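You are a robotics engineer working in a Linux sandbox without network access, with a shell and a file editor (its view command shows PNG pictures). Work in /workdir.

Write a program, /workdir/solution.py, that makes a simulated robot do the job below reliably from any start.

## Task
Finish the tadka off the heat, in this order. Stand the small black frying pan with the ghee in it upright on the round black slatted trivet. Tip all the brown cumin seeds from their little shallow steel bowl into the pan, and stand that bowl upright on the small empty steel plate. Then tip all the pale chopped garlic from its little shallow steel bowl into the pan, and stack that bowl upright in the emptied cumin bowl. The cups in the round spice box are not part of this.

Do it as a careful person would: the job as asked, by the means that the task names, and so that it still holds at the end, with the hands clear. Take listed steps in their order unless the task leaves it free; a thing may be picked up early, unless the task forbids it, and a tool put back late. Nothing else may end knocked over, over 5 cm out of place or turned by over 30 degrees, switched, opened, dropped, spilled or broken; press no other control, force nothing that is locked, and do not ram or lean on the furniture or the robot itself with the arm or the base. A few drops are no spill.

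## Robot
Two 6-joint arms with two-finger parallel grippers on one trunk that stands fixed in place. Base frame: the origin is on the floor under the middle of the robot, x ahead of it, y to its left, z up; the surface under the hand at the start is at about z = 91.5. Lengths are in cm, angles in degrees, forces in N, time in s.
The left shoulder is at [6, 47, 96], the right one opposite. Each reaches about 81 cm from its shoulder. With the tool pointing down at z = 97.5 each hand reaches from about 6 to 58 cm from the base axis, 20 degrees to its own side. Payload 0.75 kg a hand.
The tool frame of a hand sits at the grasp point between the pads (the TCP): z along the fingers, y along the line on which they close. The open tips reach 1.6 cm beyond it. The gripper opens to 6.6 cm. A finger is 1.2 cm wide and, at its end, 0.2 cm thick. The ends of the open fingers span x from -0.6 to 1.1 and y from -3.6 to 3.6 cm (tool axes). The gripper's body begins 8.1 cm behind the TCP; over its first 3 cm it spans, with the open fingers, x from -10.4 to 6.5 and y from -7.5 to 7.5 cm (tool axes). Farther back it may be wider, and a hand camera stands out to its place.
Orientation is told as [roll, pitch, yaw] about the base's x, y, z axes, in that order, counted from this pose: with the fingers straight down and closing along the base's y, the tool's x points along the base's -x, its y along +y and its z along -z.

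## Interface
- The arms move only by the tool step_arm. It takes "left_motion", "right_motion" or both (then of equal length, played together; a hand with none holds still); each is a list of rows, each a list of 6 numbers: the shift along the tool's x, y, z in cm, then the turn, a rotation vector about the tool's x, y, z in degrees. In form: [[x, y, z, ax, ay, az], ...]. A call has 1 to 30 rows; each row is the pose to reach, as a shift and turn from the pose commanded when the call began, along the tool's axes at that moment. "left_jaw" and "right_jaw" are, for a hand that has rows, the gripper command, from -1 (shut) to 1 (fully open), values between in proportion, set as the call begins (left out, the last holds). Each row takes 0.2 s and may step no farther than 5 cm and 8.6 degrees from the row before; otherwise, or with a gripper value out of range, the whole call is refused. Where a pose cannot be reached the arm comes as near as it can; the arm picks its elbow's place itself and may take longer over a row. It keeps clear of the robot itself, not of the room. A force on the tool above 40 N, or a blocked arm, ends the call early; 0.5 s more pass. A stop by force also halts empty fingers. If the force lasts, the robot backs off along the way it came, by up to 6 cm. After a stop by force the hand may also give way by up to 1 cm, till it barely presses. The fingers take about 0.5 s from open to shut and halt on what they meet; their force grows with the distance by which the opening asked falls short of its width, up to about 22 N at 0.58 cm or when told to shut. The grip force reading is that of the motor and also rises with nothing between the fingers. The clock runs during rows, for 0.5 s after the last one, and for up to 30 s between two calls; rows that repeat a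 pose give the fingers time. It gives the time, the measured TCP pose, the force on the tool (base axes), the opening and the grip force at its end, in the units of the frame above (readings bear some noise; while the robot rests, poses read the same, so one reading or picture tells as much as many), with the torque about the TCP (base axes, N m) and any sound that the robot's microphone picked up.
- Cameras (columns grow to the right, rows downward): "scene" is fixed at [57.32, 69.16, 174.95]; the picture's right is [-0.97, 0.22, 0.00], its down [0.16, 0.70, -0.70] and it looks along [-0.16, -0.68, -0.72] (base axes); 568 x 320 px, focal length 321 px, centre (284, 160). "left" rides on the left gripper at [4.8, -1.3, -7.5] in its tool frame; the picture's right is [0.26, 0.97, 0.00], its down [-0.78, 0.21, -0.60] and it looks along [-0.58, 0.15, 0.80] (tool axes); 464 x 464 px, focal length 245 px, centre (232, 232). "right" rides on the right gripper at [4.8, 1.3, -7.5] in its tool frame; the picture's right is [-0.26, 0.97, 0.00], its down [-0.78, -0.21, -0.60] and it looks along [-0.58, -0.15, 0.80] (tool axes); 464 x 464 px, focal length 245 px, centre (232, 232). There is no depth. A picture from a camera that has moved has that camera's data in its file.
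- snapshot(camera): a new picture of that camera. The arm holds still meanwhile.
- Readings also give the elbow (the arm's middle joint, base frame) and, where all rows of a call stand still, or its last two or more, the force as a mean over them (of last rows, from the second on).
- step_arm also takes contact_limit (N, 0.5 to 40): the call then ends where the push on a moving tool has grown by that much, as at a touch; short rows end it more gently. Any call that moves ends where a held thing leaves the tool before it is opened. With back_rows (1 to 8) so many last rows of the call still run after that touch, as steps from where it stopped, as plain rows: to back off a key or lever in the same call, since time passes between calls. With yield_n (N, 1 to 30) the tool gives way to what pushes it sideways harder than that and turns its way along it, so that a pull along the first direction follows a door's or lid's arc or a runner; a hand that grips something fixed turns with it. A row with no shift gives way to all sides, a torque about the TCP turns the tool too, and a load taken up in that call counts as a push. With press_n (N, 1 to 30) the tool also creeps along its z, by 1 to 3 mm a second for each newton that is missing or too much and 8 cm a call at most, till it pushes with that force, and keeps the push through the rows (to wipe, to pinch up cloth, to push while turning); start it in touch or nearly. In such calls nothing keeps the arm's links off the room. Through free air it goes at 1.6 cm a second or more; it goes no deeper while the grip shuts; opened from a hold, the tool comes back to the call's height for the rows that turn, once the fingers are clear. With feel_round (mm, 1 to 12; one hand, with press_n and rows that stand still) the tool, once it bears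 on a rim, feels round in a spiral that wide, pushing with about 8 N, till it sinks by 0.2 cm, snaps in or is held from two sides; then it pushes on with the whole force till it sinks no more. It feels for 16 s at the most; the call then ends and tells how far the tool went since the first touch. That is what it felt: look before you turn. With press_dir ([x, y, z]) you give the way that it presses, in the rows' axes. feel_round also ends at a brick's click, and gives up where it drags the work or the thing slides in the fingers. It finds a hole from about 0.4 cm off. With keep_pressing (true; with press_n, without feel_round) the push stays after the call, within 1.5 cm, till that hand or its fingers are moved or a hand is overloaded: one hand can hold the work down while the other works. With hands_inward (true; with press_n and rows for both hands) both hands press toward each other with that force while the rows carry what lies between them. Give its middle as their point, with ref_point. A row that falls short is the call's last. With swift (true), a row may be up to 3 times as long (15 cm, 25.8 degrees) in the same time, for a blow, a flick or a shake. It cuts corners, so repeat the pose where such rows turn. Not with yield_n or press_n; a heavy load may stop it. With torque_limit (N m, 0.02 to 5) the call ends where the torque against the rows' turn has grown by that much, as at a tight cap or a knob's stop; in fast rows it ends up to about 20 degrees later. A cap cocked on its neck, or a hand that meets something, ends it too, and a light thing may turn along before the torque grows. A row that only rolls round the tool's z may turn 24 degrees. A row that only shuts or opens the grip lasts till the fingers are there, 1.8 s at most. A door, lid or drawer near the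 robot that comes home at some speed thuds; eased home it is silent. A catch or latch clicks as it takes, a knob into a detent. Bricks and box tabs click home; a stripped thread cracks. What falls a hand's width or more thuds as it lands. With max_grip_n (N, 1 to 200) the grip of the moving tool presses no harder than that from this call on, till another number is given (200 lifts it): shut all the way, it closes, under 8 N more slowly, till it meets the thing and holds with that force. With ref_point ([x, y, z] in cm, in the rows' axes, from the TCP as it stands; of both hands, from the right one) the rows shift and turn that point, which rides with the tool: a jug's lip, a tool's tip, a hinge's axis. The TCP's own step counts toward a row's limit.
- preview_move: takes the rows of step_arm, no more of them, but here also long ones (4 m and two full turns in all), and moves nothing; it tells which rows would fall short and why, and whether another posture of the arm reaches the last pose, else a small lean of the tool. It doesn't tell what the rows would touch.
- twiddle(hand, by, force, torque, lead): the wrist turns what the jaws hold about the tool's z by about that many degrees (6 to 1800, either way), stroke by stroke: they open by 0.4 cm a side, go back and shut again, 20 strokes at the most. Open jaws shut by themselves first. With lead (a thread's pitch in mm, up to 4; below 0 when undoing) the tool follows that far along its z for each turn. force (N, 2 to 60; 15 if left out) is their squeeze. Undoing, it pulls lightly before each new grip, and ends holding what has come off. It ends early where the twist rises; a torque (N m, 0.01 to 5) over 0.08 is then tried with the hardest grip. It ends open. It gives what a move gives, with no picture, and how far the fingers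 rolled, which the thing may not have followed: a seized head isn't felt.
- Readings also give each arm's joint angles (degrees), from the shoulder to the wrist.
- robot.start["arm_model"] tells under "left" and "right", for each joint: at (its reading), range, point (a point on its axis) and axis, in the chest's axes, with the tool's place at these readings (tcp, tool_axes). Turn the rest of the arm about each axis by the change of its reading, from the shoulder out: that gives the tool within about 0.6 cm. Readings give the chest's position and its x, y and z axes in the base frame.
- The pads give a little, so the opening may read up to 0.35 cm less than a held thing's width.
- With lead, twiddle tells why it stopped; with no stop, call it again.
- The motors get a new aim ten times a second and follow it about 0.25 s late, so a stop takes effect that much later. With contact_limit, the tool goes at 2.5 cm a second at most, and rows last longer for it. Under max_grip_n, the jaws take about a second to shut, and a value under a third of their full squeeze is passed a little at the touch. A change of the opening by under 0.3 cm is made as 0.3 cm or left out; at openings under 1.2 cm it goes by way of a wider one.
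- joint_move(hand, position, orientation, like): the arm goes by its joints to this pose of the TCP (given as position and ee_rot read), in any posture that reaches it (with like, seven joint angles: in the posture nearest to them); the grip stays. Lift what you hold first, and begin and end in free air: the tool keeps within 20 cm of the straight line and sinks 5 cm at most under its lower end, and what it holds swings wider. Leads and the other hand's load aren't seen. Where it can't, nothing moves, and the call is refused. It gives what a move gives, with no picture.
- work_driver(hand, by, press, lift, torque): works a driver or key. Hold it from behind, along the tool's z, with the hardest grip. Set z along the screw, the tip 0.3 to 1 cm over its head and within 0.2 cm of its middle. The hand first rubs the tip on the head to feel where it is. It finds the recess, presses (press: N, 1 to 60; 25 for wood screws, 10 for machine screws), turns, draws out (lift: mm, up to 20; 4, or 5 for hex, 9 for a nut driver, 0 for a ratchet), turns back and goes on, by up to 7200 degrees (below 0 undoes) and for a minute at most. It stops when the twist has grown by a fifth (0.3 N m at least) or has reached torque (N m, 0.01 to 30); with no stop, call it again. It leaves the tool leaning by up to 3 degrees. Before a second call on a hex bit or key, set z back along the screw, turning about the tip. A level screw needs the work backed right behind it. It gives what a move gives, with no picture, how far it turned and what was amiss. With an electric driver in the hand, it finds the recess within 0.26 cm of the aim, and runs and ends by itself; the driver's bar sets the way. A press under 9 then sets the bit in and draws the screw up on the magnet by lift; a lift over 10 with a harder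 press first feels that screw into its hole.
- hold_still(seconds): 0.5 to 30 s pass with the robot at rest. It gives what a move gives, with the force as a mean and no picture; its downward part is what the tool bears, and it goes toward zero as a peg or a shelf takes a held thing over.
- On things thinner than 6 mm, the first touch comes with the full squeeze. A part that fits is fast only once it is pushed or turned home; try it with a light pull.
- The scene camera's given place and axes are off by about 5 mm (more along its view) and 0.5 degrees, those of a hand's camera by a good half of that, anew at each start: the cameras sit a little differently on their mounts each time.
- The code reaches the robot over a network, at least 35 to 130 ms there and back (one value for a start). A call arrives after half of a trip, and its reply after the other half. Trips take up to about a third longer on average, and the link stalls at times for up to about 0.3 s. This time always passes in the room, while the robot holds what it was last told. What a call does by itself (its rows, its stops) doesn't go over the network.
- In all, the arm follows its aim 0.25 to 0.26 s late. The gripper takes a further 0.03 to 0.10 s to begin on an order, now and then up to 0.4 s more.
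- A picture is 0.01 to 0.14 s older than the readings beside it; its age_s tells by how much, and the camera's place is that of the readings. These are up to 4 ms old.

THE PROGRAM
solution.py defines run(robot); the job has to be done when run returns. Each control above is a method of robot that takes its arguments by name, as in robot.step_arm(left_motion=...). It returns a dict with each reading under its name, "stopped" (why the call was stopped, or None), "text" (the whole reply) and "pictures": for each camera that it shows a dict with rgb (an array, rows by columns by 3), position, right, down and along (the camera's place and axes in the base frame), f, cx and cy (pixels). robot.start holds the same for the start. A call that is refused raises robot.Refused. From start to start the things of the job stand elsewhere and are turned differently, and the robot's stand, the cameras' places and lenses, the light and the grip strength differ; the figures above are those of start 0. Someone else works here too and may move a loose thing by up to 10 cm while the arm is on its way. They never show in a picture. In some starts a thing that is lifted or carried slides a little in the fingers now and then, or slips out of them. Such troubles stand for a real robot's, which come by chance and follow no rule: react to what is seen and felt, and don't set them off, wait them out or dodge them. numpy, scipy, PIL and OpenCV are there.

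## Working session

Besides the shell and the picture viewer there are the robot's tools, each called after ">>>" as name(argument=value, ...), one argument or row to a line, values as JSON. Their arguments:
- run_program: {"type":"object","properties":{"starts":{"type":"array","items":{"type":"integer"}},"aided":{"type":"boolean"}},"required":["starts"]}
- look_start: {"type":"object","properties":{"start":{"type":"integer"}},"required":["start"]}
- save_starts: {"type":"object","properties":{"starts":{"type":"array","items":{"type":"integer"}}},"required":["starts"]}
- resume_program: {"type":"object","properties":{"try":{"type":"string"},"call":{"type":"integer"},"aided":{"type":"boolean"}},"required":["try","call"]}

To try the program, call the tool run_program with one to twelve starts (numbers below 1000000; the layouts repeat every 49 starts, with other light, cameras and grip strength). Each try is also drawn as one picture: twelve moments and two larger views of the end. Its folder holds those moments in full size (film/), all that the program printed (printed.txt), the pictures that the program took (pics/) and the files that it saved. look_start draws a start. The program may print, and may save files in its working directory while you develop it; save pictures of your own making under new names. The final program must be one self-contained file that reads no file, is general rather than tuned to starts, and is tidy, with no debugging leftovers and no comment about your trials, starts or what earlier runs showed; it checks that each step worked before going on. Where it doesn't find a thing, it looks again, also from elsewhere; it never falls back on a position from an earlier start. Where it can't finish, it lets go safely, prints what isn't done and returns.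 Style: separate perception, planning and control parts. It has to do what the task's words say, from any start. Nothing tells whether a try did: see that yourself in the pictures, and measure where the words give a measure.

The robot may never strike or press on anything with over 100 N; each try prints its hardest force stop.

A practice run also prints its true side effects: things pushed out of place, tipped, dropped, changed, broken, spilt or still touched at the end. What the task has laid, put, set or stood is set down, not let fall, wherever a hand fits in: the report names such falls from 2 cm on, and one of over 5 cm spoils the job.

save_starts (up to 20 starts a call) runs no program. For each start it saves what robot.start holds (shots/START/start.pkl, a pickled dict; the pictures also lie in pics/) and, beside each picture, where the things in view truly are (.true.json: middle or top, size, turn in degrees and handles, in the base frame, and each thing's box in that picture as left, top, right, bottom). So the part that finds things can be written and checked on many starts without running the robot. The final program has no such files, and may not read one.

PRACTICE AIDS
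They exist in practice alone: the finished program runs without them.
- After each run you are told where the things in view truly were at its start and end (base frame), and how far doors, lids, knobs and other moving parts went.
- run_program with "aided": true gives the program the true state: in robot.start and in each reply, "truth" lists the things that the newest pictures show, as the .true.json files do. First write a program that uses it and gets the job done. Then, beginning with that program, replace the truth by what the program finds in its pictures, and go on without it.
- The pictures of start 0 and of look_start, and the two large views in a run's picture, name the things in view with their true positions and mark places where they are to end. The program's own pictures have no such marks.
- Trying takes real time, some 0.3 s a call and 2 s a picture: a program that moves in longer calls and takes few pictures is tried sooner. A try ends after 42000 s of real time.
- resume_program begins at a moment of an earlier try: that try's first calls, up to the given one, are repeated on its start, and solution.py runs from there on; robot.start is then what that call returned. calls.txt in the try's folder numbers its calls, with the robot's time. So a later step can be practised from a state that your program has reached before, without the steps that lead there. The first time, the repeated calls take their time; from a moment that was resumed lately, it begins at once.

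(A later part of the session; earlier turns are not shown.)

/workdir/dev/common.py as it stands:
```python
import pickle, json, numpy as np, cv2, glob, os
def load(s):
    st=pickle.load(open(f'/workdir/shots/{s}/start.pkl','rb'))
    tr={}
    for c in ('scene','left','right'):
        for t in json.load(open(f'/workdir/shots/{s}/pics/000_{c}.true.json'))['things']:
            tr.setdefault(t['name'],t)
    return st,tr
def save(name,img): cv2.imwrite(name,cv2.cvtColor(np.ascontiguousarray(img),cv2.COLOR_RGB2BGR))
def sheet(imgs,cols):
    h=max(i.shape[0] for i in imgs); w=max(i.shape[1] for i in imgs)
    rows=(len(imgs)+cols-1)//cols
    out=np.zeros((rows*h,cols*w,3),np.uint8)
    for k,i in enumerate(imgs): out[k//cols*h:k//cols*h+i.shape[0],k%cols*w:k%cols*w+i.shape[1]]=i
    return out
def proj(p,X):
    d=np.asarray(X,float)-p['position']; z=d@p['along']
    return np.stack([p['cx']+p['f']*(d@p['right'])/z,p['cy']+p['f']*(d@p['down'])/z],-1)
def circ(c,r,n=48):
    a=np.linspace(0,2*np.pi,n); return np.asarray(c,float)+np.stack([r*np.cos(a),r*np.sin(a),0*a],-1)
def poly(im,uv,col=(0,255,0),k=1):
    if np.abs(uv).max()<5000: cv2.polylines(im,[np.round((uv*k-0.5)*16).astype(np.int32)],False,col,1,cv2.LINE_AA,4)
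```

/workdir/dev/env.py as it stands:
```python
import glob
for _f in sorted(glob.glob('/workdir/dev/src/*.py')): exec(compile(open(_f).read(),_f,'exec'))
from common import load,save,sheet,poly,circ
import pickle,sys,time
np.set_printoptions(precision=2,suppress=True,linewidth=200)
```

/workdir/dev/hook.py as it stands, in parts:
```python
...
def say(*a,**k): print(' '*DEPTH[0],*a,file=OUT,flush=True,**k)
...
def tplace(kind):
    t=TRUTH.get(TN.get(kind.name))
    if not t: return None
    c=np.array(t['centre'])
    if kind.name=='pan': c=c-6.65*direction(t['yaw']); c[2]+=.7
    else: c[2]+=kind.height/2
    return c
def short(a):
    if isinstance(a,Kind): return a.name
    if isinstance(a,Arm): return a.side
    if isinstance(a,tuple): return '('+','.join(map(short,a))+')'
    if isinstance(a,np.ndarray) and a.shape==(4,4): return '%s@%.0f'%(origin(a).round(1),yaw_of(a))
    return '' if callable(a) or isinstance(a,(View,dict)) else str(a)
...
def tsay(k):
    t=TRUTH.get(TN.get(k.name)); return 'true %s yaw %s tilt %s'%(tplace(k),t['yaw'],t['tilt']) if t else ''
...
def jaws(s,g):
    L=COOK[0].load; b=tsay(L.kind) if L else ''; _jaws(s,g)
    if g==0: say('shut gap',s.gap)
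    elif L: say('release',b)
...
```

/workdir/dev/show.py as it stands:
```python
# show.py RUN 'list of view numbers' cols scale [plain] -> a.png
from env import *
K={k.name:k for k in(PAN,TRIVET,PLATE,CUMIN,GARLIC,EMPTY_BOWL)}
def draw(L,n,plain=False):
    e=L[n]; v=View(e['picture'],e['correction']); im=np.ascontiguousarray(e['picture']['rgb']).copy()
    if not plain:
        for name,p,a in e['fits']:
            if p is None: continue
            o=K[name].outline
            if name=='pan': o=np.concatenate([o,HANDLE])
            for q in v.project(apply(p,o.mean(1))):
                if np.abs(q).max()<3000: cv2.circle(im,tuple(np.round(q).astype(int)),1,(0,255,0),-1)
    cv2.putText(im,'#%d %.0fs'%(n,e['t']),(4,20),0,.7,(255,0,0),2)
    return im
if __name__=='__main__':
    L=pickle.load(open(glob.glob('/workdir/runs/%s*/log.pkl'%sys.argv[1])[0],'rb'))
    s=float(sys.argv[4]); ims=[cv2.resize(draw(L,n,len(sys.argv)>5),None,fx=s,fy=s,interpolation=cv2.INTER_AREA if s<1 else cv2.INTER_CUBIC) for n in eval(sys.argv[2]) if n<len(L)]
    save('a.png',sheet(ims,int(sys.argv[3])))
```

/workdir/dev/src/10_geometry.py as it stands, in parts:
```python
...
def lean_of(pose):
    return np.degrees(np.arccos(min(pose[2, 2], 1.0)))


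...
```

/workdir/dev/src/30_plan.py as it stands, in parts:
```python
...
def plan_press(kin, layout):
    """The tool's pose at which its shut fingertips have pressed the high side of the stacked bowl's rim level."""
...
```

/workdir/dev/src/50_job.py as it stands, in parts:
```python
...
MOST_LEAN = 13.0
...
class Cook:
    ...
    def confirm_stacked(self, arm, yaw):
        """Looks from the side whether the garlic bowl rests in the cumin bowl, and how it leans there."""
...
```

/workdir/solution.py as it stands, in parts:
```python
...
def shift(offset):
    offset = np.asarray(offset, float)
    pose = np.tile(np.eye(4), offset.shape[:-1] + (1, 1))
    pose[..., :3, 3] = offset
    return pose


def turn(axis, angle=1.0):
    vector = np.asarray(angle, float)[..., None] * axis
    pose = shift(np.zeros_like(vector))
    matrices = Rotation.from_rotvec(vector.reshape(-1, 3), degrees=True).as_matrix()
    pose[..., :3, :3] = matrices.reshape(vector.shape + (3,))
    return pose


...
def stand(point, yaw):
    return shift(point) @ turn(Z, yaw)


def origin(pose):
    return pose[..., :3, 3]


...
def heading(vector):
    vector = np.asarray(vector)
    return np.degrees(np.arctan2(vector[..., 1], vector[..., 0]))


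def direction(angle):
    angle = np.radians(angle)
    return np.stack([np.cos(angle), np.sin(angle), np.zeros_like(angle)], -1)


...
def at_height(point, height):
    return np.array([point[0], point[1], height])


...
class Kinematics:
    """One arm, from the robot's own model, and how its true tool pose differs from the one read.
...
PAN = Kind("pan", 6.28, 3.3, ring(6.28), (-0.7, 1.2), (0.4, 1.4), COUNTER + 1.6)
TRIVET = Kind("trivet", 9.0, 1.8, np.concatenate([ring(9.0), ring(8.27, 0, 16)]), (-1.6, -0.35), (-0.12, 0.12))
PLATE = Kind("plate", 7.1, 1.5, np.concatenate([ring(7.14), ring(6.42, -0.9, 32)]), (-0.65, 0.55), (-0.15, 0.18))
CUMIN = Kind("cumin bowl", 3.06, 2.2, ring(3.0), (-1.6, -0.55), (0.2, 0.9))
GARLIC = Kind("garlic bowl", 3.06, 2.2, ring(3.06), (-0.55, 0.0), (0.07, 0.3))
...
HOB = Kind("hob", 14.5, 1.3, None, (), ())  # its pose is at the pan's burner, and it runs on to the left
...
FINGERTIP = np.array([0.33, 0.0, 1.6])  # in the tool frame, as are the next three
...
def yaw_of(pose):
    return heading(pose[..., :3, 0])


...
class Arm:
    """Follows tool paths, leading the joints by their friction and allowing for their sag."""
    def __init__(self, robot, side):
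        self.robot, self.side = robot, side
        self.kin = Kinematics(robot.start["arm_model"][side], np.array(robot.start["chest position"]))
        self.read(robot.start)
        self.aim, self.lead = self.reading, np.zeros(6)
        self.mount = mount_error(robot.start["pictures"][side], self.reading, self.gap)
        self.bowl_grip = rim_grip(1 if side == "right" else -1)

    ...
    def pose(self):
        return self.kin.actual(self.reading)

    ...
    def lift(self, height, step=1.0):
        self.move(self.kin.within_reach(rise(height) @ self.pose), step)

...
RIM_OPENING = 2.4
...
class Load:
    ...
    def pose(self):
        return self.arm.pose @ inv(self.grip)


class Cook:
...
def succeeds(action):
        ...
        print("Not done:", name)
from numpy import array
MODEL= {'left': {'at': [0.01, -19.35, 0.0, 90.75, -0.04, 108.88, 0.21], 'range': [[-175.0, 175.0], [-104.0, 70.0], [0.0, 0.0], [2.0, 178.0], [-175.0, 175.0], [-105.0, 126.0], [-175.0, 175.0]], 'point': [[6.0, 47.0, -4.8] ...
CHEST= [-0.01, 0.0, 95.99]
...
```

```bash
cd /workdir/dev/src; sed -n 271,530p 50_job.py; cat ../hook.py
```

```text
        self.check_load()
        self.layout[load.kind] = stand(at_height(origin(load.pose), origin(pose)[2]), yaw_of(pose))
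        arm.jaws(HANDLE_OPENING if load.kind is PAN else RIM_OPENING)
        self.load = None
        arm.lift(5.0, 0.7)

    def recover(self):
        """Puts back whatever is still held, and gets the hands free."""
        if self.load:
            self.check_load()
            self.carry(rise(PAN_LIFT if self.load.kind is PAN else 3.0) @ self.load.source)
            self.set_down(self.load.source)
        for arm in self.arms:
            if arm.gap < 2.2:
                arm.jaws(arm.gap + 2.0)

    def let_go(self):
        """The last resort where a thing cannot be put back: sets it down on whatever is under it."""
        if self.load:
            place, kind = origin(self.load.pose), self.load.kind
            cylinders = obstacles(self.layout, kind)
            floor = cylinders[apart(cylinders, place) < cylinders[:, 3] + kind.radius, 2].max(initial=COUNTER)
            self.set_down(stand(at_height(place, floor + kind.height), yaw_of(self.load.pose)))

    # The pan

    def room_left(self, yaw):
        """The merit of fetching and tipping the bowls when the handle on the trivet points that way."""
        layout = {**self.layout, PAN: pan_on_trivet(self.layout, yaw)}
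        merits = [max(self.stance(hold, origin(layout[bowl]), bowl, layout).merit for hold in self.holds)
                  for bowl in (CUMIN, GARLIC)]
        return min(*merits, max(self.pour(hold, GARLIC, layout).merit for hold in self.holds))

    def take_pan(self, arm, room_left):
        """Grips the handle, after swinging it into reach if need be. Returns its heading on the trivet."""

        def plan():
            start, goal = plan_pan(arm.kin, self.layout, room_left).poses
            if abs(wrap(yaw_of(start) - yaw_of(self.layout[PAN]))) < 1.0:
                return start @ handle_grip(), None, yaw_of(goal)
            swing = plan_swing(arm.kin, self.layout[PAN], yaw_of(start)).poses
            return swing[0], swing, yaw_of(goal)

        for _ in range(4):
            self.inspect(arm, PAN, lambda: plan()[0], (14.0, 9.5, 5.0))
            first, swing, yaw = plan()
            arm.jaws(HANDLE_OPENING)
            arm.settle(arm.kin.within_reach(rise(4.0) @ first), 0.4)
            arm.settle(first, 0.2, 0.7)
            if swing is None:
                arm.jaws(0.0)
                self.load = Load(arm, PAN, handle_grip(), self.layout[PAN])
                self.check_load()
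                return yaw
            arm.jaws(3.4)
            arm.follow(swing)
            arm.jaws(HANDLE_OPENING)
            self.layout[PAN] = arm.pose @ inv(swing_grip())
            arm.lift(6.0)
        raise Setback("the pan's handle is out of reach")

    def move_pan(self):
        arm = min(self.arms, key=lambda a: apart(a.kin.shoulder, apply(self.layout[PAN], handle_point(19.0))))
        toward = heading(arm.kin.shoulder - origin(self.layout[TRIVET]))
        self.look_over(arm, TRIVET)
        yaw = self.take_pan(arm, {yaw: self.room_left(yaw) for yaw in toward + np.arange(-100.0, 101.0, 10.0)})
        lifted = rise(PAN_LIFT) @ self.layout[PAN]
        self.carry(lifted)
        self.measure_grip(arm.view())
        self.carry(lifted)
        for aside in (0.0, 4.5, -4.5, 0.0):
            self.carry(rise(PAN_LIFT) @ pan_on_trivet(self.layout, yaw) @ shift(aside * Y))
            if self.aim_at(TRIVET, [[2.0, 2.0, 1.3], [12.0, 12.0, 1.3]]):
                break
        else:
            raise Setback("the trivet does not show under the pan")
        self.set_down(pan_on_trivet(self.layout, yaw))
        self.confirm_placed(arm, PAN, rise(11.0) @ self.layout[PAN] @ handle_grip(6.0))

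    # The bowls

    def stance(self, hold, place, bowl, layout=None):
        arm, sense = hold
        return plan_stance(arm.kin, arm.bowl_grip, sense, place, layout or self.layout, bowl)

    def pour(self, hold, bowl, layout=None, further=0.0):
        arm, sense = hold
        grip = self.load.grip if self.load else arm.bowl_grip
        return plan_pour(arm.kin, grip, sense, layout or self.layout, bowl, LAST_TILT[bowl] + further)

    def final_stance(self, hold, bowl):
        return self.stance(hold, origin(self.layout[SUPPORT[bowl]]) + RIM_OVER[SUPPORT[bowl]] * Z, bowl)

    def beside(self, kind, next_pose, far):
        load = self.load
        target = stand(origin(self.layout[kind]), yaw_of(next_pose))
        return plan_look(load.arm.kin, load.grip, target, 7.0 if far else 5.5, self.layout, load.kind).poses

    def pinch(self, arm, shallow):
        """Shuts the fingers on a bowl's wall, and corrects their depth by the gap.

        A deep pinch holds better, but in stacking its outer fingertip would catch on the lower bowl.
        """
        arm.jaws(0.0)
        for _ in range(2 if shallow else 1):
            if (arm.gap < DEEP_PINCH) != shallow:
                arm.jaws(RIM_OPENING)
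                arm.settle(rise(0.25 if shallow else -0.3) @ arm.pose, 0.1, 0.2)
                arm.jaws(0.0)

    def take(self, hold, bowl):
        arm, sense = hold

        def stance():
            plan = self.stance(hold, origin(self.layout[bowl]), bowl)
            if plan.merit < -0.5:
                raise Setback(f"the {bowl.name} is out of the {arm.side} hand's reach")
            return plan.poses

        self.inspect(arm, bowl, lambda: stance() @ shift(-2.5 * X) @ arm.bowl_grip, (14.0, 9.0, 4.2))
        pose = stance()
        arm.jaws(RIM_OPENING)
        arm.settle(rise(3.5) @ pose @ arm.bowl_grip, 0.2, 1.0)
        arm.settle(pose @ arm.bowl_grip, 0.12, 0.6)
        self.pinch(arm, shallow=bowl is GARLIC and self.final_stance(hold, bowl).merit > 0)
        self.load = Load(arm, bowl, arm.bowl_grip, pose, sense)
        self.check_load()
        arm.lift(2.2, 0.6)
        self.check_load()
        self.measure_grip(arm.view())

    def relay_options(self, view, bowl, givers, takers):
        start = origin(self.load.pose if self.load else self.layout[bowl])
        for place, room in zip(*relay_places(view, self.layout, bowl)):
            merits = {hold: self.stance(hold, place, bowl).merit for hold in self.holds}
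            giver, taker = (max(group, key=lambda h: min(group[h], merits[h])) for group in (givers, takers))
            merit = min(givers[giver], merits[giver], merits[taker], takers[taker])
            if merit > 0:
                yield merit + 0.3 * room - 0.02 * apart(place, start), place, giver, taker

    def plan_relay(self, bowl, givers, takers):
        """The place on the counter, and the holds, by which a bowl best goes from one hand to the other.

        `givers` and `takers` map holds to the merit of what they have to do before and after.
        """
        new_views = () if self.load else (view for view, _ in self.viewpoints())
        for view in itertools.chain(list(self.overviews), new_views):
            options = list(self.relay_options(view, bowl, givers, takers))
            if options:
                return max(options, key=lambda option: option[0])[1:]
        raise Setback(f"no place to pass the {bowl.name} on")

    def fetch(self, bowl, use):
        """Gets a bowl into a hand that can do with it what `use` rates, by way of the counter if need be."""
        if self.load:
            givers = {(self.load.arm, self.load.sense): GOOD_ENOUGH}
        else:
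            self.park()
            self.overview()
            givers = {hold: self.stance(hold, origin(self.layout[bowl]), bowl).merit for hold in self.holds}
        uses = {hold: use(hold) for hold in self.holds}
        hold = max(givers, key=lambda h: min(givers[h], uses[h]))
        if min(givers[hold], uses[hold]) < min(WORKABLE, max(uses.values()), max(givers.values())):
            place, giver, hold = self.plan_relay(bowl, givers, uses)
            if not self.load:
                self.take(giver, bowl)
            pose = self.stance(giver, place, bowl).poses
            self.carry(rise(3.0) @ pose)
            self.measure_grip(giver[0].view())
            self.set_down(pose)
        if not self.load:
            self.take(hold, bowl)
        return self.load.arm, self.load.sense

    def tip(self, bowl):
        hold = self.fetch(bowl, lambda h: self.pour(h, bowl).merit - 0.4 * (self.final_stance(h, bowl).merit < WORKABLE))
        load, arm = self.load, self.load.arm
        self.close_in(PAN, lambda first: self.beside(PAN, self.pour(hold, bowl).poses[0], first), self.sight)
        if not self.on_support(PAN):
            self.sight_on_base(arm, self.view_past_load(), PAN)
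            self.check_support(PAN)
        for further in (0.0, 10.0, 20.0):
            poses = self.pour(hold, bowl, further=further).poses
            self.carry(poses[0])
            arm.follow(through(poses, 2.0, 5.0) @ load.grip)
            arm.wait(1.6)
            self.check_load()
            arm.follow(through(poses[::-1], 2.0, 7.0) @ load.grip)
            self.check_load()
            view = arm.view()
            if not holds_food(view, load.pose):
                self.emptied.add(bowl)
                return self.measure_grip(view)
        raise Setback(f"the {bowl.name} does not come empty")

    def put(self, bowl):
        hold = self.fetch(bowl, lambda h: self.final_stance(h, bowl).merit)
        arm, support = hold[0], SUPPORT[bowl]
        self.close_in(support, lambda first: self.beside(support, self.final_stance(hold, bowl).poses, first),
                      self.sight if support is PLATE else self.sight_on_base)
        if support is CUMIN:
            self.check_support(CUMIN)
        self.carry(rise(2.6) @ self.final_stance(hold, bowl).poses)
        self.aim_at(PLATE, [[1.0, 1.0, 0.6]])
        pose = self.final_stance(hold, bowl).poses
        self.set_down(pose, support)
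        if support is PLATE:
            self.confirm_placed(arm, bowl, rise(6.5) @ pose @ shift(-2.5 * X) @ arm.bowl_grip)
        else:
            self.confirm_stacked(arm, yaw_of(pose))

    def press_level(self):
        arm = max(self.arms, key=lambda a: plan_press(a.kin, self.layout).merit)
        self.inspect(arm, PLATE, lambda: plan_press(arm.kin, self.layout).poses, (14.0, 9.5, 5.0))
        plan = plan_press(arm.kin, self.layout)
        if plan.merit < -0.5:
            raise Setback("the high side of the garlic bowl is out of reach")
        arm.jaws(0.0)
        arm.lower(plan.poses, 0.0)
        arm.lift(5.0, 0.7)
        self.confirm_stacked(arm, heading(plan.poses[:3, 2]))

    # The whole job

    def steps_left(self):
        steps = [(not self.lost, "find the things", self.survey),
                 (PAN in self.placed, "stand the pan on the trivet", self.move_pan),
                 (CUMIN in self.emptied, "tip the cumin into the pan", lambda: self.tip(CUMIN)),
                 (CUMIN in self.placed, "stand the cumin bowl on the plate", lambda: self.put(CUMIN)),
                 (GARLIC in self.emptied, "tip the garlic into the pan", lambda: self.tip(GARLIC)),
                 (GARLIC in self.placed, "stack the garlic bowl in the cumin bowl", lambda: self.put(GARLIC)),
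                 (GARLIC not in self.placed or lean_of(self.layout[GARLIC]) < MOST_LEAN,
                  "set the stacked bowl level", self.press_level)]
        return [(name, action) for done, name, action in steps if not done]


def succeeds(action):
    try:
        action()
    except (Setback, ValueError) as setback:
        print("Setback:", setback)
        return False
    return True


def run(robot):
    cook, tries = Cook(robot), Counter()
    while cook.steps_left():
        name, action = cook.steps_left()[0]
        tries[name] += 1
        if tries[name] > MOST_TRIES:
            break
        if not succeeds(action):
            if not any(map(succeeds, (cook.recover, cook.recover, cook.let_go))):
                break
    if not cook.load:
        succeeds(cook.park)
    for name, _ in cook.steps_left():
        print("Not done:", name)


# ---- development hook ----
import pickle, time, traceback
LOG=[]; OUT=open('dev.txt','w'); DEPTH=[0]; TRUTH={}; NOW=[0]
np.set_printoptions(precision=2,suppress=True,linewidth=200)
def say(*a,**k): print(' '*DEPTH[0],*a,file=OUT,flush=True,**k)
TN={'pan':'small frying pan','trivet':'trivet','plate':'chilli plate','cumin bowl':'cumin bowl','garlic bowl':'garlic bowl'}
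def tplace(kind):
    t=TRUTH.get(TN.get(kind.name))
    if not t: return None
    c=np.array(t['centre'])
    if kind.name=='pan': c=c-6.65*direction(t['yaw']); c[2]+=.7
    else: c[2]+=kind.height/2
    return c
def short(a):
    if isinstance(a,Kind): return a.name
    if isinstance(a,Arm): return a.side
    if isinstance(a,tuple): return '('+','.join(map(short,a))+')'
    if isinstance(a,np.ndarray) and a.shape==(4,4): return '%s@%.0f'%(origin(a).round(1),yaw_of(a))
    return '' if callable(a) or isinstance(a,(View,dict)) else str(a)
def trace(cls,name,after=None):
    f=getattr(cls,name)
    def g(s,*a,**k):
        say('%.0f'%NOW[0],name,*map(short,a)); DEPTH[0]+=1
        try:
            r=f(s,*a,**k)
            if after: after(s,r,*a)
            return r
        except Setback as e: say('!!',e); raise
        except ValueError: say('!!',traceback.format_exc()); raise
        finally: DEPTH[0]-=1
    setattr(cls,name,g)
def tsay(k):
    t=TRUTH.get(TN.get(k.name)); return 'true %s yaw %s tilt %s'%(tplace(k),t['yaw'],t['tilt']) if t else ''
for n in('move_pan','tip','put','take','recover','press_level'): trace(Cook,n)
trace(Cook,'set_down',lambda s,r,*a:say('ends',*[k.name[0]+' '+tsay(k)[5:] for k in(PAN,CUMIN,GARLIC)]) if TRUTH else 0)
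trace(Cook,'inspect',lambda s,r,arm,k,*a:say('=',short(s.layout[k]),'skew',rotation_vector(arm.kin.skew).round(1),'h %.2f'%arm.kin.height_error,'bias',s.scene_bias[:2]))
trace(Cook,'plan_relay',lambda s,r,*a:say(r[0],short(r[1]),short(r[2])))
_spot=Cook.spot
def spot(s,view,kind):
    r=_spot(s,view,kind); say('sight #%d'%view.no,kind.name,short(r),'moved %.1f'%apart(origin(r),origin(s.layout[kind])),'vis %.0f'%(100*view.shows(view.project(apply(r,kind.outline[:48,0]))).mean()),tsay(kind)); return r
Cook.spot=spot
trace(Cook,'aim_at',lambda s,r,k,_:say('=',short(s.layout[k]),r))
_fl=find_leaning
def find_leaning(v,l):
    p=_fl(v,l); LOG[v.no]['fits'].append(('garlic bowl',p,(l,[0,0,0])))
    say('lean #%d'%v.no,None if p is None else '%.0f to %.0f off %s match %.2f'%(lean_of(p),heading(p[:3,2]),origin(p)-origin(l),v.match(GARLIC.outline,p[None])[0]),tsay(GARLIC)); return p
_he=hand_error
def hand_error(kin,s):
    c,d=_he(kin,s); say('hand_error',rotation_vector(c).round(1),'disagree %.2f'%d); return c,d
_find=find
def find(view,kind,*a,**k):
    p=_find(view,kind,*a,**k); LOG[view.no]['fits'].append((kind.name,p,a[:2]))
    if p is None: say('none #%d'%view.no,kind.name,origin(a[0]),np.array(a[1])[-1])
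    return p
_fig=find_in_grip
def find_in_grip(view,kind,tool,expected,*a):
    p=_fig(view,kind,tool,expected,*a); LOG[view.no]['fits'].append((kind.name,p,(tool,expected))); L=COOK[0].load
    if p is None: say('grip #%d none'%view.no)
    else:
        say('match %.2f'%view.match(kind.outline,p[None])[0],end='')
        d=(handle_grip() if kind is PAN else L.arm.bowl_grip)@inv(tool)@p
        say('grip #%d'%view.no,origin(d),rotation_vector(d).round(1),'gap',L.arm.gap,'at',origin(p),'tilt %.0f'%np.degrees(np.arccos(min(p[2,2],1))),tsay(L.kind))
    return p
_vi=View.__init__
def vi(s,picture,correction=np.eye(4)):
    _vi(s,picture,correction); s.no=len(LOG); LOG.append(dict(picture=picture,correction=correction,fits=[],hidden=s.hidden,truth=dict(TRUTH),t=NOW[0]))
View.__init__=vi
_av=Arm.view
def av(s):
    v=_av(s); LOG[v.no].update(tool=s.pose,gap=s.gap,side=s.side,hidden=v.hidden.copy()); return v
Arm.view=av
_follow=Arm.follow
def follow(s,path,**k):
    r=_follow(s,path); e=origin(s.pose)-origin(path[-1]); sl=s.kin.slack(path)
    if norm(e)>1.4 or sl<0: say('.',s.side[0],origin(path[-1]).round(1),'err',e,'slack %.1f'%sl,k or '',r)
    return r
Arm.follow=follow
_jaws=Arm.jaws
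def jaws(s,g):
    L=COOK[0].load; b=tsay(L.kind) if L else ''; _jaws(s,g)
    if g==0: say('shut gap',s.gap)
    elif L: say('release',b)
Arm.jaws=jaws
_lower=Arm.lower
def lower(s,goal,b):
    _lower(s,goal,b); say('lowered to',origin(s.pose)-origin(goal))
Arm.lower=lower
_hf=holds_food
def holds_food(v,b):
    r=_hf(v,b); say('food #%d'%v.no,r); return r
COOK=[]; _ci=Cook.__init__
def ci(s,r): COOK.append(s); _ci(s,r)
Cook.__init__=ci
class Spy:
    def __init__(s,r): s.r=r; s.start=r.start; s.Refused=r.Refused; s.note(r.start)
    def note(s,o):
        TRUTH.update({t['name']:t for t in o.get('truth',[])}); NOW[0]=o.get('time_s',NOW[0])
        x=[l for l in o['text'].split('\n') if not l.startswith(('left_','right_','chest','time','picture','Pic','stops so far')) and 'allow a turn' not in l] if 'time_s' in o and o is not s.start else []
        if x or o.get('stopped'): say('>>',o.get('stopped'),[l[:200] for l in x if not o.get('stopped') or o['stopped'] not in l])
        return o
    def __getattr__(s,n): return lambda *a,**k: s.note(getattr(s.r,n)(*a,**k))
_run=run
def run(robot):
    try: _run(Spy(robot))
    except Exception: say(traceback.format_exc()); print(traceback.format_exc()[-400:])
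    for a in COOK[0].arms: say(a.side,'mount',origin(a.mount))
    pickle.dump(LOG,open('log.pkl','wb'))
```

```bash
cd /workdir; ls -ld --time-style=full-iso runs/* | awk '{print $6,$7,$9}' | cut -c1-16,30-; cat dev/t7.py; cat dev/one.py; cat dev/scenetest.py
```

```text
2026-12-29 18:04 runs/003_start0
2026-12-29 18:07 runs/004_start2
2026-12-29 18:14 runs/005_start0
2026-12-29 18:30 runs/006_start1
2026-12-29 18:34 runs/007_start10
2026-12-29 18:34 runs/007_start19
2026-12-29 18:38 runs/008_start10
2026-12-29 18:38 runs/008_start19
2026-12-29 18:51 runs/009_start0
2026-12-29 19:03 runs/010_start0
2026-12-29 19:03 runs/010_start1
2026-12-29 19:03 runs/010_start12
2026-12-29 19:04 runs/010_start19
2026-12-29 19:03 runs/010_start4
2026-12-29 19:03 runs/010_start7
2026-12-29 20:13 runs/011_start0
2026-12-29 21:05 runs/012_start1
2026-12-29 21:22 runs/012_start16
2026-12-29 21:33 runs/012_start19
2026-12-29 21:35 runs/012_start4
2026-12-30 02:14 runs/013_start19
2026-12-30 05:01 runs/014_start19
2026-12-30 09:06 runs/015_start4
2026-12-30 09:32 runs/016_start1
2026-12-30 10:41 runs/016_start19
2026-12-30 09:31 runs/016_start23
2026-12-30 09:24 runs/016_start26
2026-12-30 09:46 runs/016_start34
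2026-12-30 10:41 runs/016_start4
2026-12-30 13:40 runs/017_start1
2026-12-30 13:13 runs/017_start23
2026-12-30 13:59 runs/017_start26
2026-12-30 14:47 runs/017_start34
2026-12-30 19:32 runs/018_start34
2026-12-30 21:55 runs/019_start34
from one import *
import os,re
for r,ns in (('012_start16',[44]),('012_start19',[54]),('012_start4',[50]),('016_start19',[56]),('016_start23',[31]),('016_start4',[49]),('017_start23',[49,50]),('017_start26',[72,73,77,81]),('017_start34',[56,57])):
    for n in ns:
        e,v,exp=prep(r,n,'empty bowl'); b=find(v,EMPTY_BOWL,exp,[[2.5,2.5,3.2],[12,12,2.5]])
        t=time.time(); p=find_leaning(v,shift(origin(b)+[.3,-.2,1.7 if n<77 else 0])); ray=origin(b)-v.position
        print(r,n,'slant %.0f'%np.degrees(np.arctan2(norm(ray[:2]),-ray[2])),None if p is None else ('lean %.0f to %.0f'%(lean_of(p),heading(p[:3,2])),(origin(p)-origin(b)).round(1),round(v.match(GARLIC.outline,p[None])[0],2)),'%.1fs'%(time.time()-t))
from show import *
def LL(r): return pickle.load(open(glob.glob('/workdir/runs/%s/log.pkl'%r)[0],'rb'))
def prep(r,n,name):
    e=LL(r)[n]; v=View(e['picture'],e['correction']); v.hidden=e['hidden'].copy(); exp=None
    for m,p,a in e['fits']:
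        if np.shape(a[1])==(4,4): v.hide_thing(K[m],p if p is not None else a[1])
        elif m==name and exp is None: exp=a[0] if np.shape(a[0])==(4,4) else shift(a[0])
    return e,v,exp
def pic(e,v,name,q):
    im=draw([dict(e,fits=[(name,q,0)])],0); im[v.hidden>0]=im[v.hidden>0]*np.array([1,.6,.6]); return im
from env import *
import json
TN={'small frying pan':PAN,'trivet':TRIVET,'chilli plate':PLATE,'cumin bowl':CUMIN,'garlic bowl':GARLIC}
bad=[];yaws=[]
for s in range(int(sys.argv[1]),int(sys.argv[2])):
    st=pickle.load(open('/workdir/shots/%d/start.pkl'%s,'rb')); v=View(st['pictures']['scene'])
    T=json.load(open(glob.glob('/workdir/shots/%d/pics/*scene.true.json'%s)[0])); T=T if isinstance(T,list) else next(x for x in T.values() if isinstance(x,list))
    T={t['name']:t for t in T}; lay={}
    for nm,k in TN.items():
        p=search(v,k,[origin(q) for o,q in lay.items() if abs(o.radius-k.radius)<1])
        t=T.get(nm)
        if p is None: bad.append((s,k.name,'none')); continue
        lay[k]=p
        if t:
            c=np.array(t['centre'])-(6.65*direction(t['yaw']) if k is PAN else 0)
            if apart(c,origin(p))>4: bad.append((s,k.name,'WRONG %.0f'%apart(c,origin(p))))
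            if k is PAN: yaws.append(round(float(wrap(yaw_of(p)-t['yaw']))))
        else: bad.append((s,k.name,'no truth'))
print(bad,yaws)
```

```bash
cd /workdir; cat dev/e1.py; echo ------; cat dev/e2.py; echo -----; cat runs/018_start34/dev.txt | cut -c1-200; echo; cat runs/019_start34/dev.txt | cut -c1-200; tail -32 runs/017_start34/dev.txt | cut -c1-200; sed -n 238,246p runs/017_start34/calls.txt | cut -c1-200
```

```text
def run(robot):
    r=Spy(robot); a=Arm(r,'right'); p0=origin(a.reading).copy()
    def log(t): say(t,origin(a.reading)-p0,'gap',a.gap,'F',r.last['right_force'],'g',*T('garlic bowl'),'c',*T('cumin bowl'))
    log('start')
    for i in range(10):
        a.send(np.array([rise(0.25)@a.aim])); log('up')
        if origin(a.reading)[2]-p0[2]>0.12: break
    a.jaws(1.3); log('open 1.3')
    a.jaws(2.4); log('open 2.4')
    a.lead=np.zeros(6); a.lift(5.0,0.7); log('lift')
------
def run(robot):
    r=Spy(robot); a=Arm(r,'right'); T0=a.pose.copy()
    G=lambda:T('garlic bowl')[0]
    C=lambda:T('cumin bowl')[0]
    def log(t): say(t,origin(a.reading)-origin(T0),'gap',a.gap,'g',*T('garlic bowl'),'c',*T('cumin bowl'))
    log('start'); a.lift(3.0,0.6); log('lifted')
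    if C()[2]>93.3:
        say('both came'); return
    P=shift([15.6,11.8,-2.1])@T0
    a.move(rise(5.0)@P,2.5); a.lower(P,1.5); log('on counter'); P=a.pose.copy()
    a.jaws(2.4); log('open')
    a.settle(rise(0.5)@P,0.1,0.2); a.jaws(0.0); up=origin(a.pose)[2]-origin(P)[2]; log('shut up %.2f'%up)
    a.lift(5.0); log('lifted')
    S=rise(up)@T0
    for k,d in enumerate((0.0,0.0,-0.2)):
        a.move(rise(2.2)@S,2.5)
        e=(C()-G())*[1,1,0]; S=shift(at_height(origin(a.pose)+e,origin(S)[2]))@shift(-origin(S))@S
        a.lower(S,1.5); log('seated'); S=a.pose.copy()
        a.jaws(2.4); log('open')
        a.lift(2.5,0.7); log('clear')
        if k==2: break
        S=rise(-0.2*k)@S
        a.settle(S,0.12,0.6); a.jaws(0.0); log('regrip'); a.lift(2.2,0.6); log('lifted')
        if C()[2]>93.3: say('both came'); return
-----
start [0. 0. 0.] gap 0.46 F [-1.0, 0.5, -4.6] g [ 30.  -21.4  94.7] 4 c [ 29.8 -21.5  93. ] 0
up [-0.05 -0.09  0.02] gap 0.46 F [-0.4, 1.6, -5.9] g [ 30.  -21.5  94.8] 3 c [ 29.8 -21.5  93. ] 0
up [-0.09 -0.13  0.07] gap 0.46 F [0.6, -0.6, -7.4] g [ 29.9 -21.5  94.8] 3 c [ 29.7 -21.6  93. ] 0
up [-0.17 -0.2   0.14] gap 0.46 F [-0.1, -0.7, -8.4] g [ 29.8 -21.6  94.8] 2 c [ 29.6 -21.6  93. ] 1
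open 1.3 [-0.16 -0.22  0.16] gap 1.25 F [-1.8, 0.0, -2.7] g [ 29.6 -21.6  94.8] 6 c [ 29.3 -21.6  93. ] 0
open 2.4 [-0.15 -0.21  0.18] gap 2.36 F [-2.0, -3.0, -3.5] g [ 29.1 -21.5  94.8] 9 c [ 28.7 -21.5  93. ] 0
lift [-0.07 -0.1   5.64] gap 2.36 F [0.1, 0.9, -11.4] g [ 28.9 -21.5  94.7] 22 c [ 28.6 -21.5  93. ] 0

start [0. 0. 0.] gap 0.46 g [ 30.  -21.4  94.7] 4 c [ 29.8 -21.5  93. ] 0
lifted [-0.17 -0.14  2.95] gap 0.46 g [ 29.8 -21.4  97.5] 3 c [ 29.7 -21.6  93. ] 0
on counter [15.61 11.97 -1.97] gap 0.42 g [45.7 -9.5 92.7] 4 c [ 29.7 -21.6  93. ] 0
open [15.58 12.   -1.95] gap 2.43 g [45.7 -9.4 92.6] 0 c [ 29.7 -21.6  93. ] 0
shut up 0.49 [15.59 11.86 -1.48] gap 0.3 g [45.9 -9.5 92.6] 1 c [ 29.7 -21.6  93. ] 0
lifted [15.62 12.02  3.37] gap 0.3 g [45.8 -9.2 97.5] 1 c [ 29.7 -21.6  93. ] 0
seated [-0.39 -0.45  0.14] gap 0.38 g [ 29.9 -21.6  94.6] 10 c [ 29.9 -21.6  93. ] 0
open [-0.63 -0.55  0.02] gap 2.36 g [ 29.9 -21.6  94.7] 10 c [ 29.9 -21.6  93. ] 0
clear [-0.6  -0.58  2.37] gap 2.36 g [ 29.9 -21.6  94.7] 10 c [ 29.9 -21.6  93. ] 0
regrip [-0.61 -0.32 -0.22] gap 0.57 g [ 29.6 -21.5  94.8] 13 c [ 29.7 -21.5  93.1] 2
lifted [-0.55 -0.32  2.2 ] gap 0.57 g [ 29.6 -21.5  97.2] 13 c [ 29.7 -21.4  95.5] 2
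both came
 . r [ 32.6  -4.2 116.6] err [ 0.02  0.13 -0.3 ] slack -0.9  None
 none #72 empty bowl [48.   0.  93.7] [34. 58.  0.]
 494 recover
 . r [ 24.8 -15.  119.4] err [ 0.04 -0.13  0.54] slack -0.9  None
 none #73 empty bowl [48.   0.  93.7] [34. 58.  0.]
 . r [ 43.1 -47.3 119.4] err [ 0.26 -0.01 -0.66] slack -0.9  None
 none #74 empty bowl [48.   0.  93.7] [34. 58.  0.]
 . r [ 24.8 -15.  119.4] err [-0.31 -0.2   0.75] slack -1.0  None
 none #75 empty bowl [48.   0.  93.7] [34. 58.  0.]
 . r [ 31.1 -29.7 116.6] err [-0.03 -0.33  0.06] slack -0.8  None
 none #76 empty bowl [48.   0.  93.7] [34. 58.  0.]
 . r [ 24.8 -15.  119.4] err [-0.    0.29 -0.3 ] slack -0.9  None
 none #77 empty bowl [48.   0.  93.7] [34. 58.  0.]
 . r [ 32.6  -4.2 116.6] err [ 0.03  0.04 -0.39] slack -0.8  None
 none #78 empty bowl [48.   0.  93.7] [34. 58.  0.]
 564 recover
 . r [ 24.8 -15.  119.4] err [-0.12 -0.08  0.6 ] slack -0.9  None
 none #79 empty bowl [48.   0.  93.7] [34. 58.  0.]
 . r [ 43.1 -47.3 119.4] err [ 0.25 -0.27 -0.68] slack -0.9  None
 none #80 empty bowl [48.   0.  93.7] [34. 58.  0.]
 . r [ 24.8 -15.  119.4] err [-0.42 -0.3   0.93] slack -0.9  None
 none #81 empty bowl [48.   0.  93.7] [34. 58.  0.]
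 . r [ 31.1 -29.7 116.6] err [ 0.18 -0.1  -0.14] slack -0.9  None
 none #82 empty bowl [48.   0.  93.7] [34. 58.  0.]
 . r [ 24.8 -15.  119.4] err [-0.    0.34 -0.32] slack -0.9  None
 none #83 empty bowl [48.   0.  93.7] [34. 58.  0.]
 . r [ 32.6  -4.2 116.6] err [ 0.04 -0.13 -0.18] slack -0.9  None
 none #84 empty bowl [48.   0.  93.7] [34. 58.  0.]
 635 recover
 . r [ 24.8 -15.  119.4] err [-0.1   0.07  0.29] slack -0.9  None
 left mount [ 0.45 -0.32 -0.53]
 right mount [-0.16  0.04  0.14]
238 366.7 s step_arm
239 367.9 s step_arm
240 368.9 s step_arm
241 370.0 s step_arm
242 371.0 s step_arm
243 372.2 s step_arm
244 373.7 s step_arm
245 375.9 s step_arm
246 378.2 s step_arm
```

```bash
cd /workdir/dev; cat show.py; python show.py 017_start26 '[77,81]' 2 1.0 plain
```

```text
# show.py RUN 'list of view numbers' cols scale [plain] -> a.png
from env import *
K={k.name:k for k in(PAN,TRIVET,PLATE,CUMIN,GARLIC,EMPTY_BOWL)}
def draw(L,n,plain=False):
    e=L[n]; v=View(e['picture'],e['correction']); im=np.ascontiguousarray(e['picture']['rgb']).copy()
    if not plain:
        for name,p,a in e['fits']:
            if p is None: continue
            o=K[name].outline
            if name=='pan': o=np.concatenate([o,HANDLE])
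            for q in v.project(apply(p,o.mean(1))):
                if np.abs(q).max()<3000: cv2.circle(im,tuple(np.round(q).astype(int)),1,(0,255,0),-1)
    cv2.putText(im,'#%d %.0fs'%(n,e['t']),(4,20),0,.7,(255,0,0),2)
    return im
if __name__=='__main__':
    L=pickle.load(open(glob.glob('/workdir/runs/%s*/log.pkl'%sys.argv[1])[0],'rb'))
    s=float(sys.argv[4]); ims=[cv2.resize(draw(L,n,len(sys.argv)>5),None,fx=s,fy=s,interpolation=cv2.INTER_AREA if s<1 else cv2.INTER_CUBIC) for n in eval(sys.argv[2]) if n<len(L)]
    save('a.png',sheet(ims,int(sys.argv[3])))
```

```bash
cd /workdir; grep -n "skew\|= \|true" runs/017_start34/dev.txt | grep -v "^.*none" | sed -n '/tip garlic/,$p' | tail -1; grep -n "skew" runs/017_start34/dev.txt | cut -c1-160 | tail -4; awk 'NR>=1' runs/017_start34/dev.txt | grep -n "put garlic" ; grep -A22 "put garlic" runs/017_start34/dev.txt | cut -c1-190 | head -60; grep "sight.* pan\|sight.*trivet" runs/017_start34/dev.txt | sed -n '1,5p;$p' | cut -c1-160
```

```text
93:    = [29.5 18.1 93.7]@0 skew [ 3.  -1.7  4. ] h -0.40 bias [-0.5  -0.61]
120:    = [30.9 18.3 93.7]@-13 skew [ 0.5 -2.3  4.4] h -0.76 bias [-0.5  -0.61]
140:    = [44.7 -9.  93.7]@-100 skew [ 1.   3.6 -0.2] h -0.74 bias [-0.5  -0.61]
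170:    = [ 30.1 -21.5  95.8]@85 skew [-4.2  4.1 -3.6] h 0.72 bias [-0.5  -0.61]
102: 254 put garlic bowl
111: 272 put garlic bowl
161: 379 put garlic bowl
175: 404 put garlic bowl
 254 put garlic bowl
  254 plan_relay garlic bowl  
   !! no place to pass the garlic bowl on
  !! no place to pass the garlic bowl on
 254 recover
  259 set_down [29.5 18.1 93.7]@-13
   lowered to [0.23 0.22 0.39]
   release true [30.2 18.6 93.9] yaw 3.0 tilt 8
   ends p [28.64 -1.52 96.5 ] yaw 49.0 tilt 0 c [ 29.7 -21.7  94.1] yaw 124.0 tilt 0 g [30.3 18.7 93.7] yaw 2.0 tilt 0
 272 put garlic bowl
  282 plan_relay garlic bowl  
   [45.57 -9.6  93.7 ] (left,-1) (right,1)
  282 take (left,-1) garlic bowl
   282 inspect left garlic bowl  (14.0,9.0,4.2)
    sight #44 garlic bowl [31.5 18.3 92.4]@-13 moved 1.8 vis 81 true [30.3 18.7 93.7] yaw 2.0 tilt 0
    sight #45 garlic bowl [31.3 18.2 94. ]@-13 moved 0.2 vis 88 true [30.3 18.7 93.7] yaw 2.0 tilt 0
    sight #46 garlic bowl [31.1 18.4 94.3]@-13 moved 0.3 vis 88 true [30.3 18.7 93.7] yaw 2.0 tilt 0
    hand_error [-2.6 -0.5  0.4] disagree 0.07
    = [30.9 18.3 93.7]@-13 skew [ 0.5 -2.3  4.4] h -0.76 bias [-0.5  -0.61]
   shut gap 0.61
   match 1.62   grip #47 [-0.07 -0.2   0.29] [0. 0. 0.] gap 0.57 at [30.65 18.41 95.48] tilt 1 true [30.4 18.4 94.6] yaw -13.0 tilt 2
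  match 1.30  grip #48 [-0.04 -0.1   0.09] [ 0. -0.  0.] gap 0.57 at [45.81 -9.57 96.56] tilt 0 true [45.6 -9.2 95.7] yaw -26.0 tilt 1
  312 set_down [45.6 -9.6 93.7]@-100
   lowered to [-0.22  0.06  1.71]
   release true [45.1 -9.2 94.5] yaw -26.0 tilt 1
   ends p [27.48 -0.02 96.5 ] yaw 29.0 tilt 0 c [ 29.7 -21.7  94.1] yaw 124.0 tilt 0 g [45.1 -9.3 93.7] yaw -26.0 tilt 0
  322 take (right,1) garlic bowl
   322 inspect right garlic bowl  (14.0,9.0,4.2)
    . l [ 30.   47.  116.6] err [-0.04 -0.28  1.38] slack 0.1  None
    . r [ 41.9 -12.  107.7] err [-0.12 -0.05 -0.2 ] slack -0.9  None
    sight #49 garlic bowl [44.7 -9.1 93.3]@-100 moved 0.8 vis 100 true [45.1 -9.3 93.7] yaw -26.0 tilt 0
    sight #50 garlic bowl [44.7 -9.1 93.9]@-100 moved 0.1 vis 100 true [45.1 -9.3 93.7] yaw -26.0 tilt 0
--
 379 put garlic bowl
  . r [ 24.8 -15.  121.5] err [ 0.25  0.2  -0.49] slack -0.9  None
  385 take (right,1) garlic bowl
   385 inspect right garlic bowl  (14.0,9.0,4.2)
    . r [ 25.  -23.7 109.8] err [-0.35 -0.23  0.49] slack -0.8  None
    sight #61 garlic bowl [ 28.7 -21.4  96. ]@85 moved 0.2 vis 100 true [ 29.  -21.5  95.8] yaw -33.0 tilt 28
    sight #62 garlic bowl [ 28.8 -21.3  95.4]@85 moved 0.1 vis 100 true [ 29.  -21.5  95.8] yaw -33.0 tilt 28
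    sight #63 garlic bowl [ 29.8 -21.5  96.6]@85 moved 1.0 vis 81 true [ 29.  -21.5  95.8] yaw -33.0 tilt 28
    hand_error [-5.2  0.4 -3.5] disagree 0.19
    = [ 30.1 -21.5  95.8]@85 skew [-4.2  4.1 -3.6] h 0.72 bias [-0.5  -0.61]
   shut gap 0.0
   !! the garlic bowl is not in the hand
  !! the garlic bowl is not in the hand
 402 recover
 404 put garlic bowl
  . r [ 24.8 -15.  120.3] err [-0.03  0.32 -0.28] slack -0.9  None
  412 take (right,1) garlic bowl
   412 inspect right garlic bowl  (14.0,9.0,4.2)
    . r [ 31.3 -25.6 107.7] err [-0.05 -0.12  0.33] slack -0.9  None
    sight #65 garlic bowl [ 28.2 -20.6  94.6]@62 moved 2.1 vis 100 true [ 29.  -21.5  95.8] yaw -33.0 tilt 28
    none #66 empty bowl [ 28.24 -20.64  93.7 ] [2.  2.  1.3]
    none #66 empty bowl [ 28.24 -20.64  93.7 ] [12.  12.   1.8]
    !! the garlic bowl is not where it was
   !! the garlic bowl is not where it was
  !! the garlic bowl is not where it was
 423 recover
 . r [ 24.8 -15.  119.4] err [ 0.09  0.3  -0.53] slack -0.9  None
   sight #3 trivet [28.  -2.9 93.7]@0 moved 0.5 vis 88 true [28.6 -2.  93.3] yaw 92.0 tilt 0
   sight #4 trivet [28.2 -2.8 93.2]@0 moved 0.2 vis 81 true [28.6 -2.  93.3] yaw 92.0 tilt 0
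   sight #5 trivet [28.5 -2.6 93.3]@0 moved 0.3 vis 79 true [28.6 -2.  93.3] yaw 92.0 tilt 0
   sight #6 pan [64.2 13.1 95.8]@102 moved 1.6 vis 92 true [62.78 12.68 96.4 ] yaw 95.0 tilt 0
   sight #7 pan [64.  12.7 96.6]@102 moved 0.4 vis 83 true [62.78 12.68 96.4 ] yaw 95.0 tilt 0
  sight #41 pan [28.6 -1.9 96.7]@52 moved 0.1 vis 65 true [28.64 -1.52 96.5 ] yaw 49.0 tilt 0
```

View /workdir/dev/a.png

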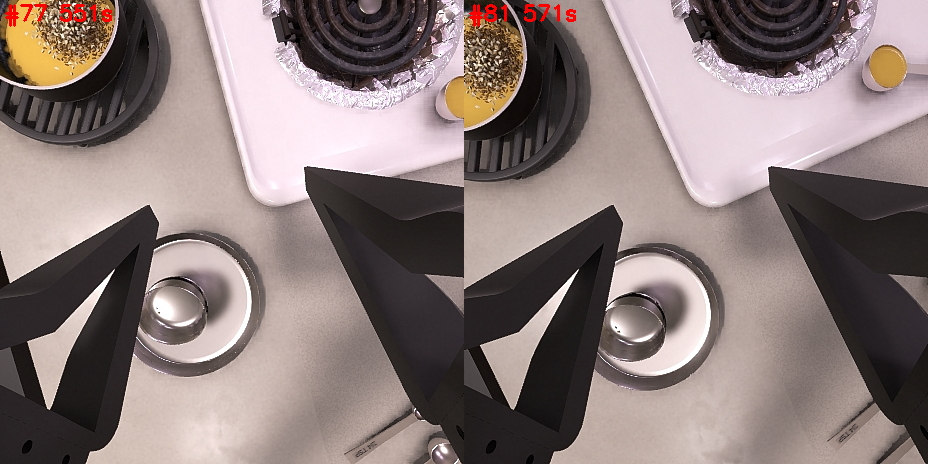

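```bash
cd /workdir/dev; cat > exp2.sh <<'E'
#!/bin/bash
# exp2.sh START FILE: src + hook + an experiment (defines _run(robot)) for resume_program
cd /workdir/dev; { cat src/*.py hook.py; python - <<P
from common import *
st=load($1)[0]; print('from numpy import array'); print('MODEL=',repr(st['arm_model'])); print('CHEST=',list(map(float,st['chest position'])))
P
cat <<'P'
def mount_error(*a): return np.eye(4)
def prepare(r): r.start=dict(r.start,arm_model=MODEL,pictures={'left':0,'right':0}); r.start['chest position']=CHEST
P
cat $2; } > ../solution.py; python -m py_compile ../solution.py; rm -rf ../__pycache__
E
chmod +x exp2.sh
cat > e3.py <<'E'
def _run(r):
    prepare(r); c=Cook(r); l,a=c.arms
    a.mount=shift([-0.16,0.04,0.14]); a.kin.skew=turn(np.array([1.,3.6,-.2])); a.kin.height_error=-0.74
    b=np.array([-0.4,0.1,0])
    c.layout={PAN:stand([27.3,0,96.6],29),TRIVET:shift([28.4,-2.3,93.3]),PLATE:shift(at_height(tplace(PLATE) if tplace(PLATE) is not None else [29.7,-21.5],PLATE.top)+b),CUMIN:shift(np.array([29.8,-21.5,94.1])+b),GARLIC:shift([30,-21.4,95.8]),HOB:shift([64,12.7,HOB.top])}
    c.lost=set(); c.emptied={CUMIN,GARLIC}; c.placed={PAN,CUMIN}
    yaw=yaw_of(a.pose@inv(a.bowl_grip)); say('yaw',yaw,origin(a.pose@inv(a.bowl_grip)),tsay(GARLIC),tsay(PLATE))
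    a.jaws(RIM_OPENING); a.lift(5.0,0.7); say(tsay(GARLIC))
    c.confirm_stacked(a,yaw)
    say('believed lean',lean_of(c.layout[GARLIC]),short(c.layout[GARLIC]),short(c.layout[CUMIN]),tsay(CUMIN),TRUTH['garlic bowl'])
    for k in range(2):
        if lean_of(c.layout[GARLIC])<MOST_LEAN and k: break
        if lean_of(c.layout[GARLIC])<MOST_LEAN: c.layout[GARLIC]=shift(origin(c.layout[GARLIC]))@turn(Y,-22.)
        succeeds(c.press_level)
        say('believed lean',lean_of(c.layout[GARLIC]),short(c.layout[GARLIC]),short(c.layout[CUMIN]),tsay(CUMIN),tsay(GARLIC))
_nudge=Arm.nudge
def nudge(s,h):
    r=_nudge(s,h); say('nudge %.2f'%h,origin(s.pose@shift(FINGERTIP)),tsay(GARLIC),tsay(CUMIN)); return r
Arm.nudge=nudge
E
./exp2.sh 34 e3.py
cat > t8.py <<'E'
from env import *
st=load(34)[0]; kin=Kinematics(st['arm_model']['right'],np.array(st['chest position'])); kl=Kinematics(st['arm_model']['left'],np.array(st['chest position']))
lay={PAN:stand([27.3,0,96.6],29),TRIVET:shift([28.4,-2.3,93.3]),PLATE:shift([29.7,-21.5,93]),CUMIN:shift([28.6,-21.5,94.1]),GARLIC:shift([28.9,-21.5,95.8]),HOB:shift([64,12.7,HOB.top])}
for h in range(0,360,45):
    lay[GARLIC]=shift([28.9,-21.5,95.8])@turn(np.cross(Z,direction(h)),22.)
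    p=plan_press(kin,lay); print(h,round(p.merit,1),origin(p.poses@shift(FINGERTIP)).round(1),round(float(heading(p.poses[:3,2]))),round(plan_press(kl,lay).merit,1))
E
python t8.py
```

```text
0 2.5 [ 25.7 -21.5  95.8] -180 -6.1
45 2.5 [ 26.5 -23.6  95.8] 35 -6.7
90 2.5 [ 28.6 -24.4  95.8] 90 -7.2
135 2.5 [ 30.7 -23.6  95.8] -45 -7.0
180 2.5 [ 31.5 -21.5  95.8] 0 -7.2
225 2.5 [ 30.7 -19.4  95.8] 35 -4.7
270 2.5 [ 28.6 -18.6  95.8] 90 -2.1
315 2.5 [ 26.5 -19.4  95.8] 135 -2.2
```

>>> resume_program(
  try="017_start34",
  call=243,
  aided=true,
)

```text
start 34: the program ran to its end; ended at 439 s after 43 calls; force stops 0; side effects: none; picture: runs/020_start34/film.png
truly, at the start (base frame, cm): small frying pan middle [62.2, 19.3, 95.7], turned 95.0 degrees; trivet middle [28.6, -2.0, 92.4], turned 92.0 degrees; cumin bowl middle [46.0, -31.5, 92.6], turned 100.0 degrees; chilli plate middle [29.7, -22.0, 92.3], turned -172.0 degrees; garlic bowl middle [30.0, 18.3, 92.6], turned 11.0 degrees; front left knob middle [53.1, 42.2, 93.2], turned to 0.0 degrees (shut 0.0, open 180.0); back left knob middle [53.1, 35.7, 93.2], turned to 0.0 degrees (shut 0.0, open 180.0); back right knob middle [53.1, 29.2, 93.2], turned to 0.0 degrees (shut 0.0, open 180.0); front right knob middle [53.1, 22.7, 93.2], turned to 0.0 degrees (shut 0.0, open 180.0); dal pot middle [66.5, 53.5, 97.6], turned -28.0 degrees; front left coil middle [66.5, 53.7, 92.8], turned to -0.0 degrees (shut 0.0, open 100.0); large drip bowl middle [66.5, 53.5, 90.8], turned -90.0 degrees
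truly, at the end (base frame, cm): small frying pan middle [33.3, 3.2, 95.8], turned 29.0 degrees; trivet middle [28.6, -2.0, 92.4], turned 92.0 degrees; cumin bowl middle [29.2, -20.9, 93.0], turned 127.0 degrees; chilli plate middle [29.7, -22.0, 92.3], turned -172.0 degrees; garlic bowl middle [29.3, -20.9, 94.7], turned -36.0 degrees; quarter teaspoon middle [56.0, -32.1, 91.6], turned -158.0 degrees; front left knob middle [53.1, 42.2, 93.2], turned to 0.0 degrees (shut 0.0, open 180.0); back left knob middle [53.1, 35.7, 93.2], turned to 0.0 degrees (shut 0.0, open 180.0); measuring teaspoon middle [57.0, -37.1, 91.7], turned -152.0 degrees; back right knob middle [53.1, 29.2, 93.2], turned to 0.0 degrees (shut 0.0, open 180.0); top right drawer unit pan drawer middle [45.1, -53.0, 77.8], slid to 0.0 (shut 0.0, open 47.5); front right knob middle [53.1, 22.7, 93.2], turned to 0.0 degrees (shut 0.0, open 180.0); garam masala cup middle [56.7, -55.1, 93.7], turned -90.0 degrees; dal pot middle [66.5, 53.5, 97.6], turned -28.0 degrees; ground coriander cup middle [61.1, -50.4, 93.7], turned -90.0 degrees
truly, parts that move: front left knob turns from 0 (shut) to 180 (open) degrees: 0 at the start, 0 to 0 on the way, 0 at the end; back left knob turns from 0 (shut) to 180 (open) degrees: 0 at the start, 0 to 0 on the way, 0 at the end; back right knob turns from 0 (shut) to 180 (open) degrees: 0 at the start, 0 to 0 on the way, 0 at the end; front right knob turns from 0 (shut) to 180 (open) degrees: 0 at the start, 0 to 0 on the way, 0 at the end; front left coil turns from 0 (shut) to 100 (open) degrees: -0 at the start, -0 to -0 on the way, -0 at the end; top right drawer unit pan drawer slides from 0 (shut) to 475 (open) mm: 0 at the start, 0 to 0 on the way,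 0 at the end
Setback: the garlic bowl does not rest in the cumin bowl
```

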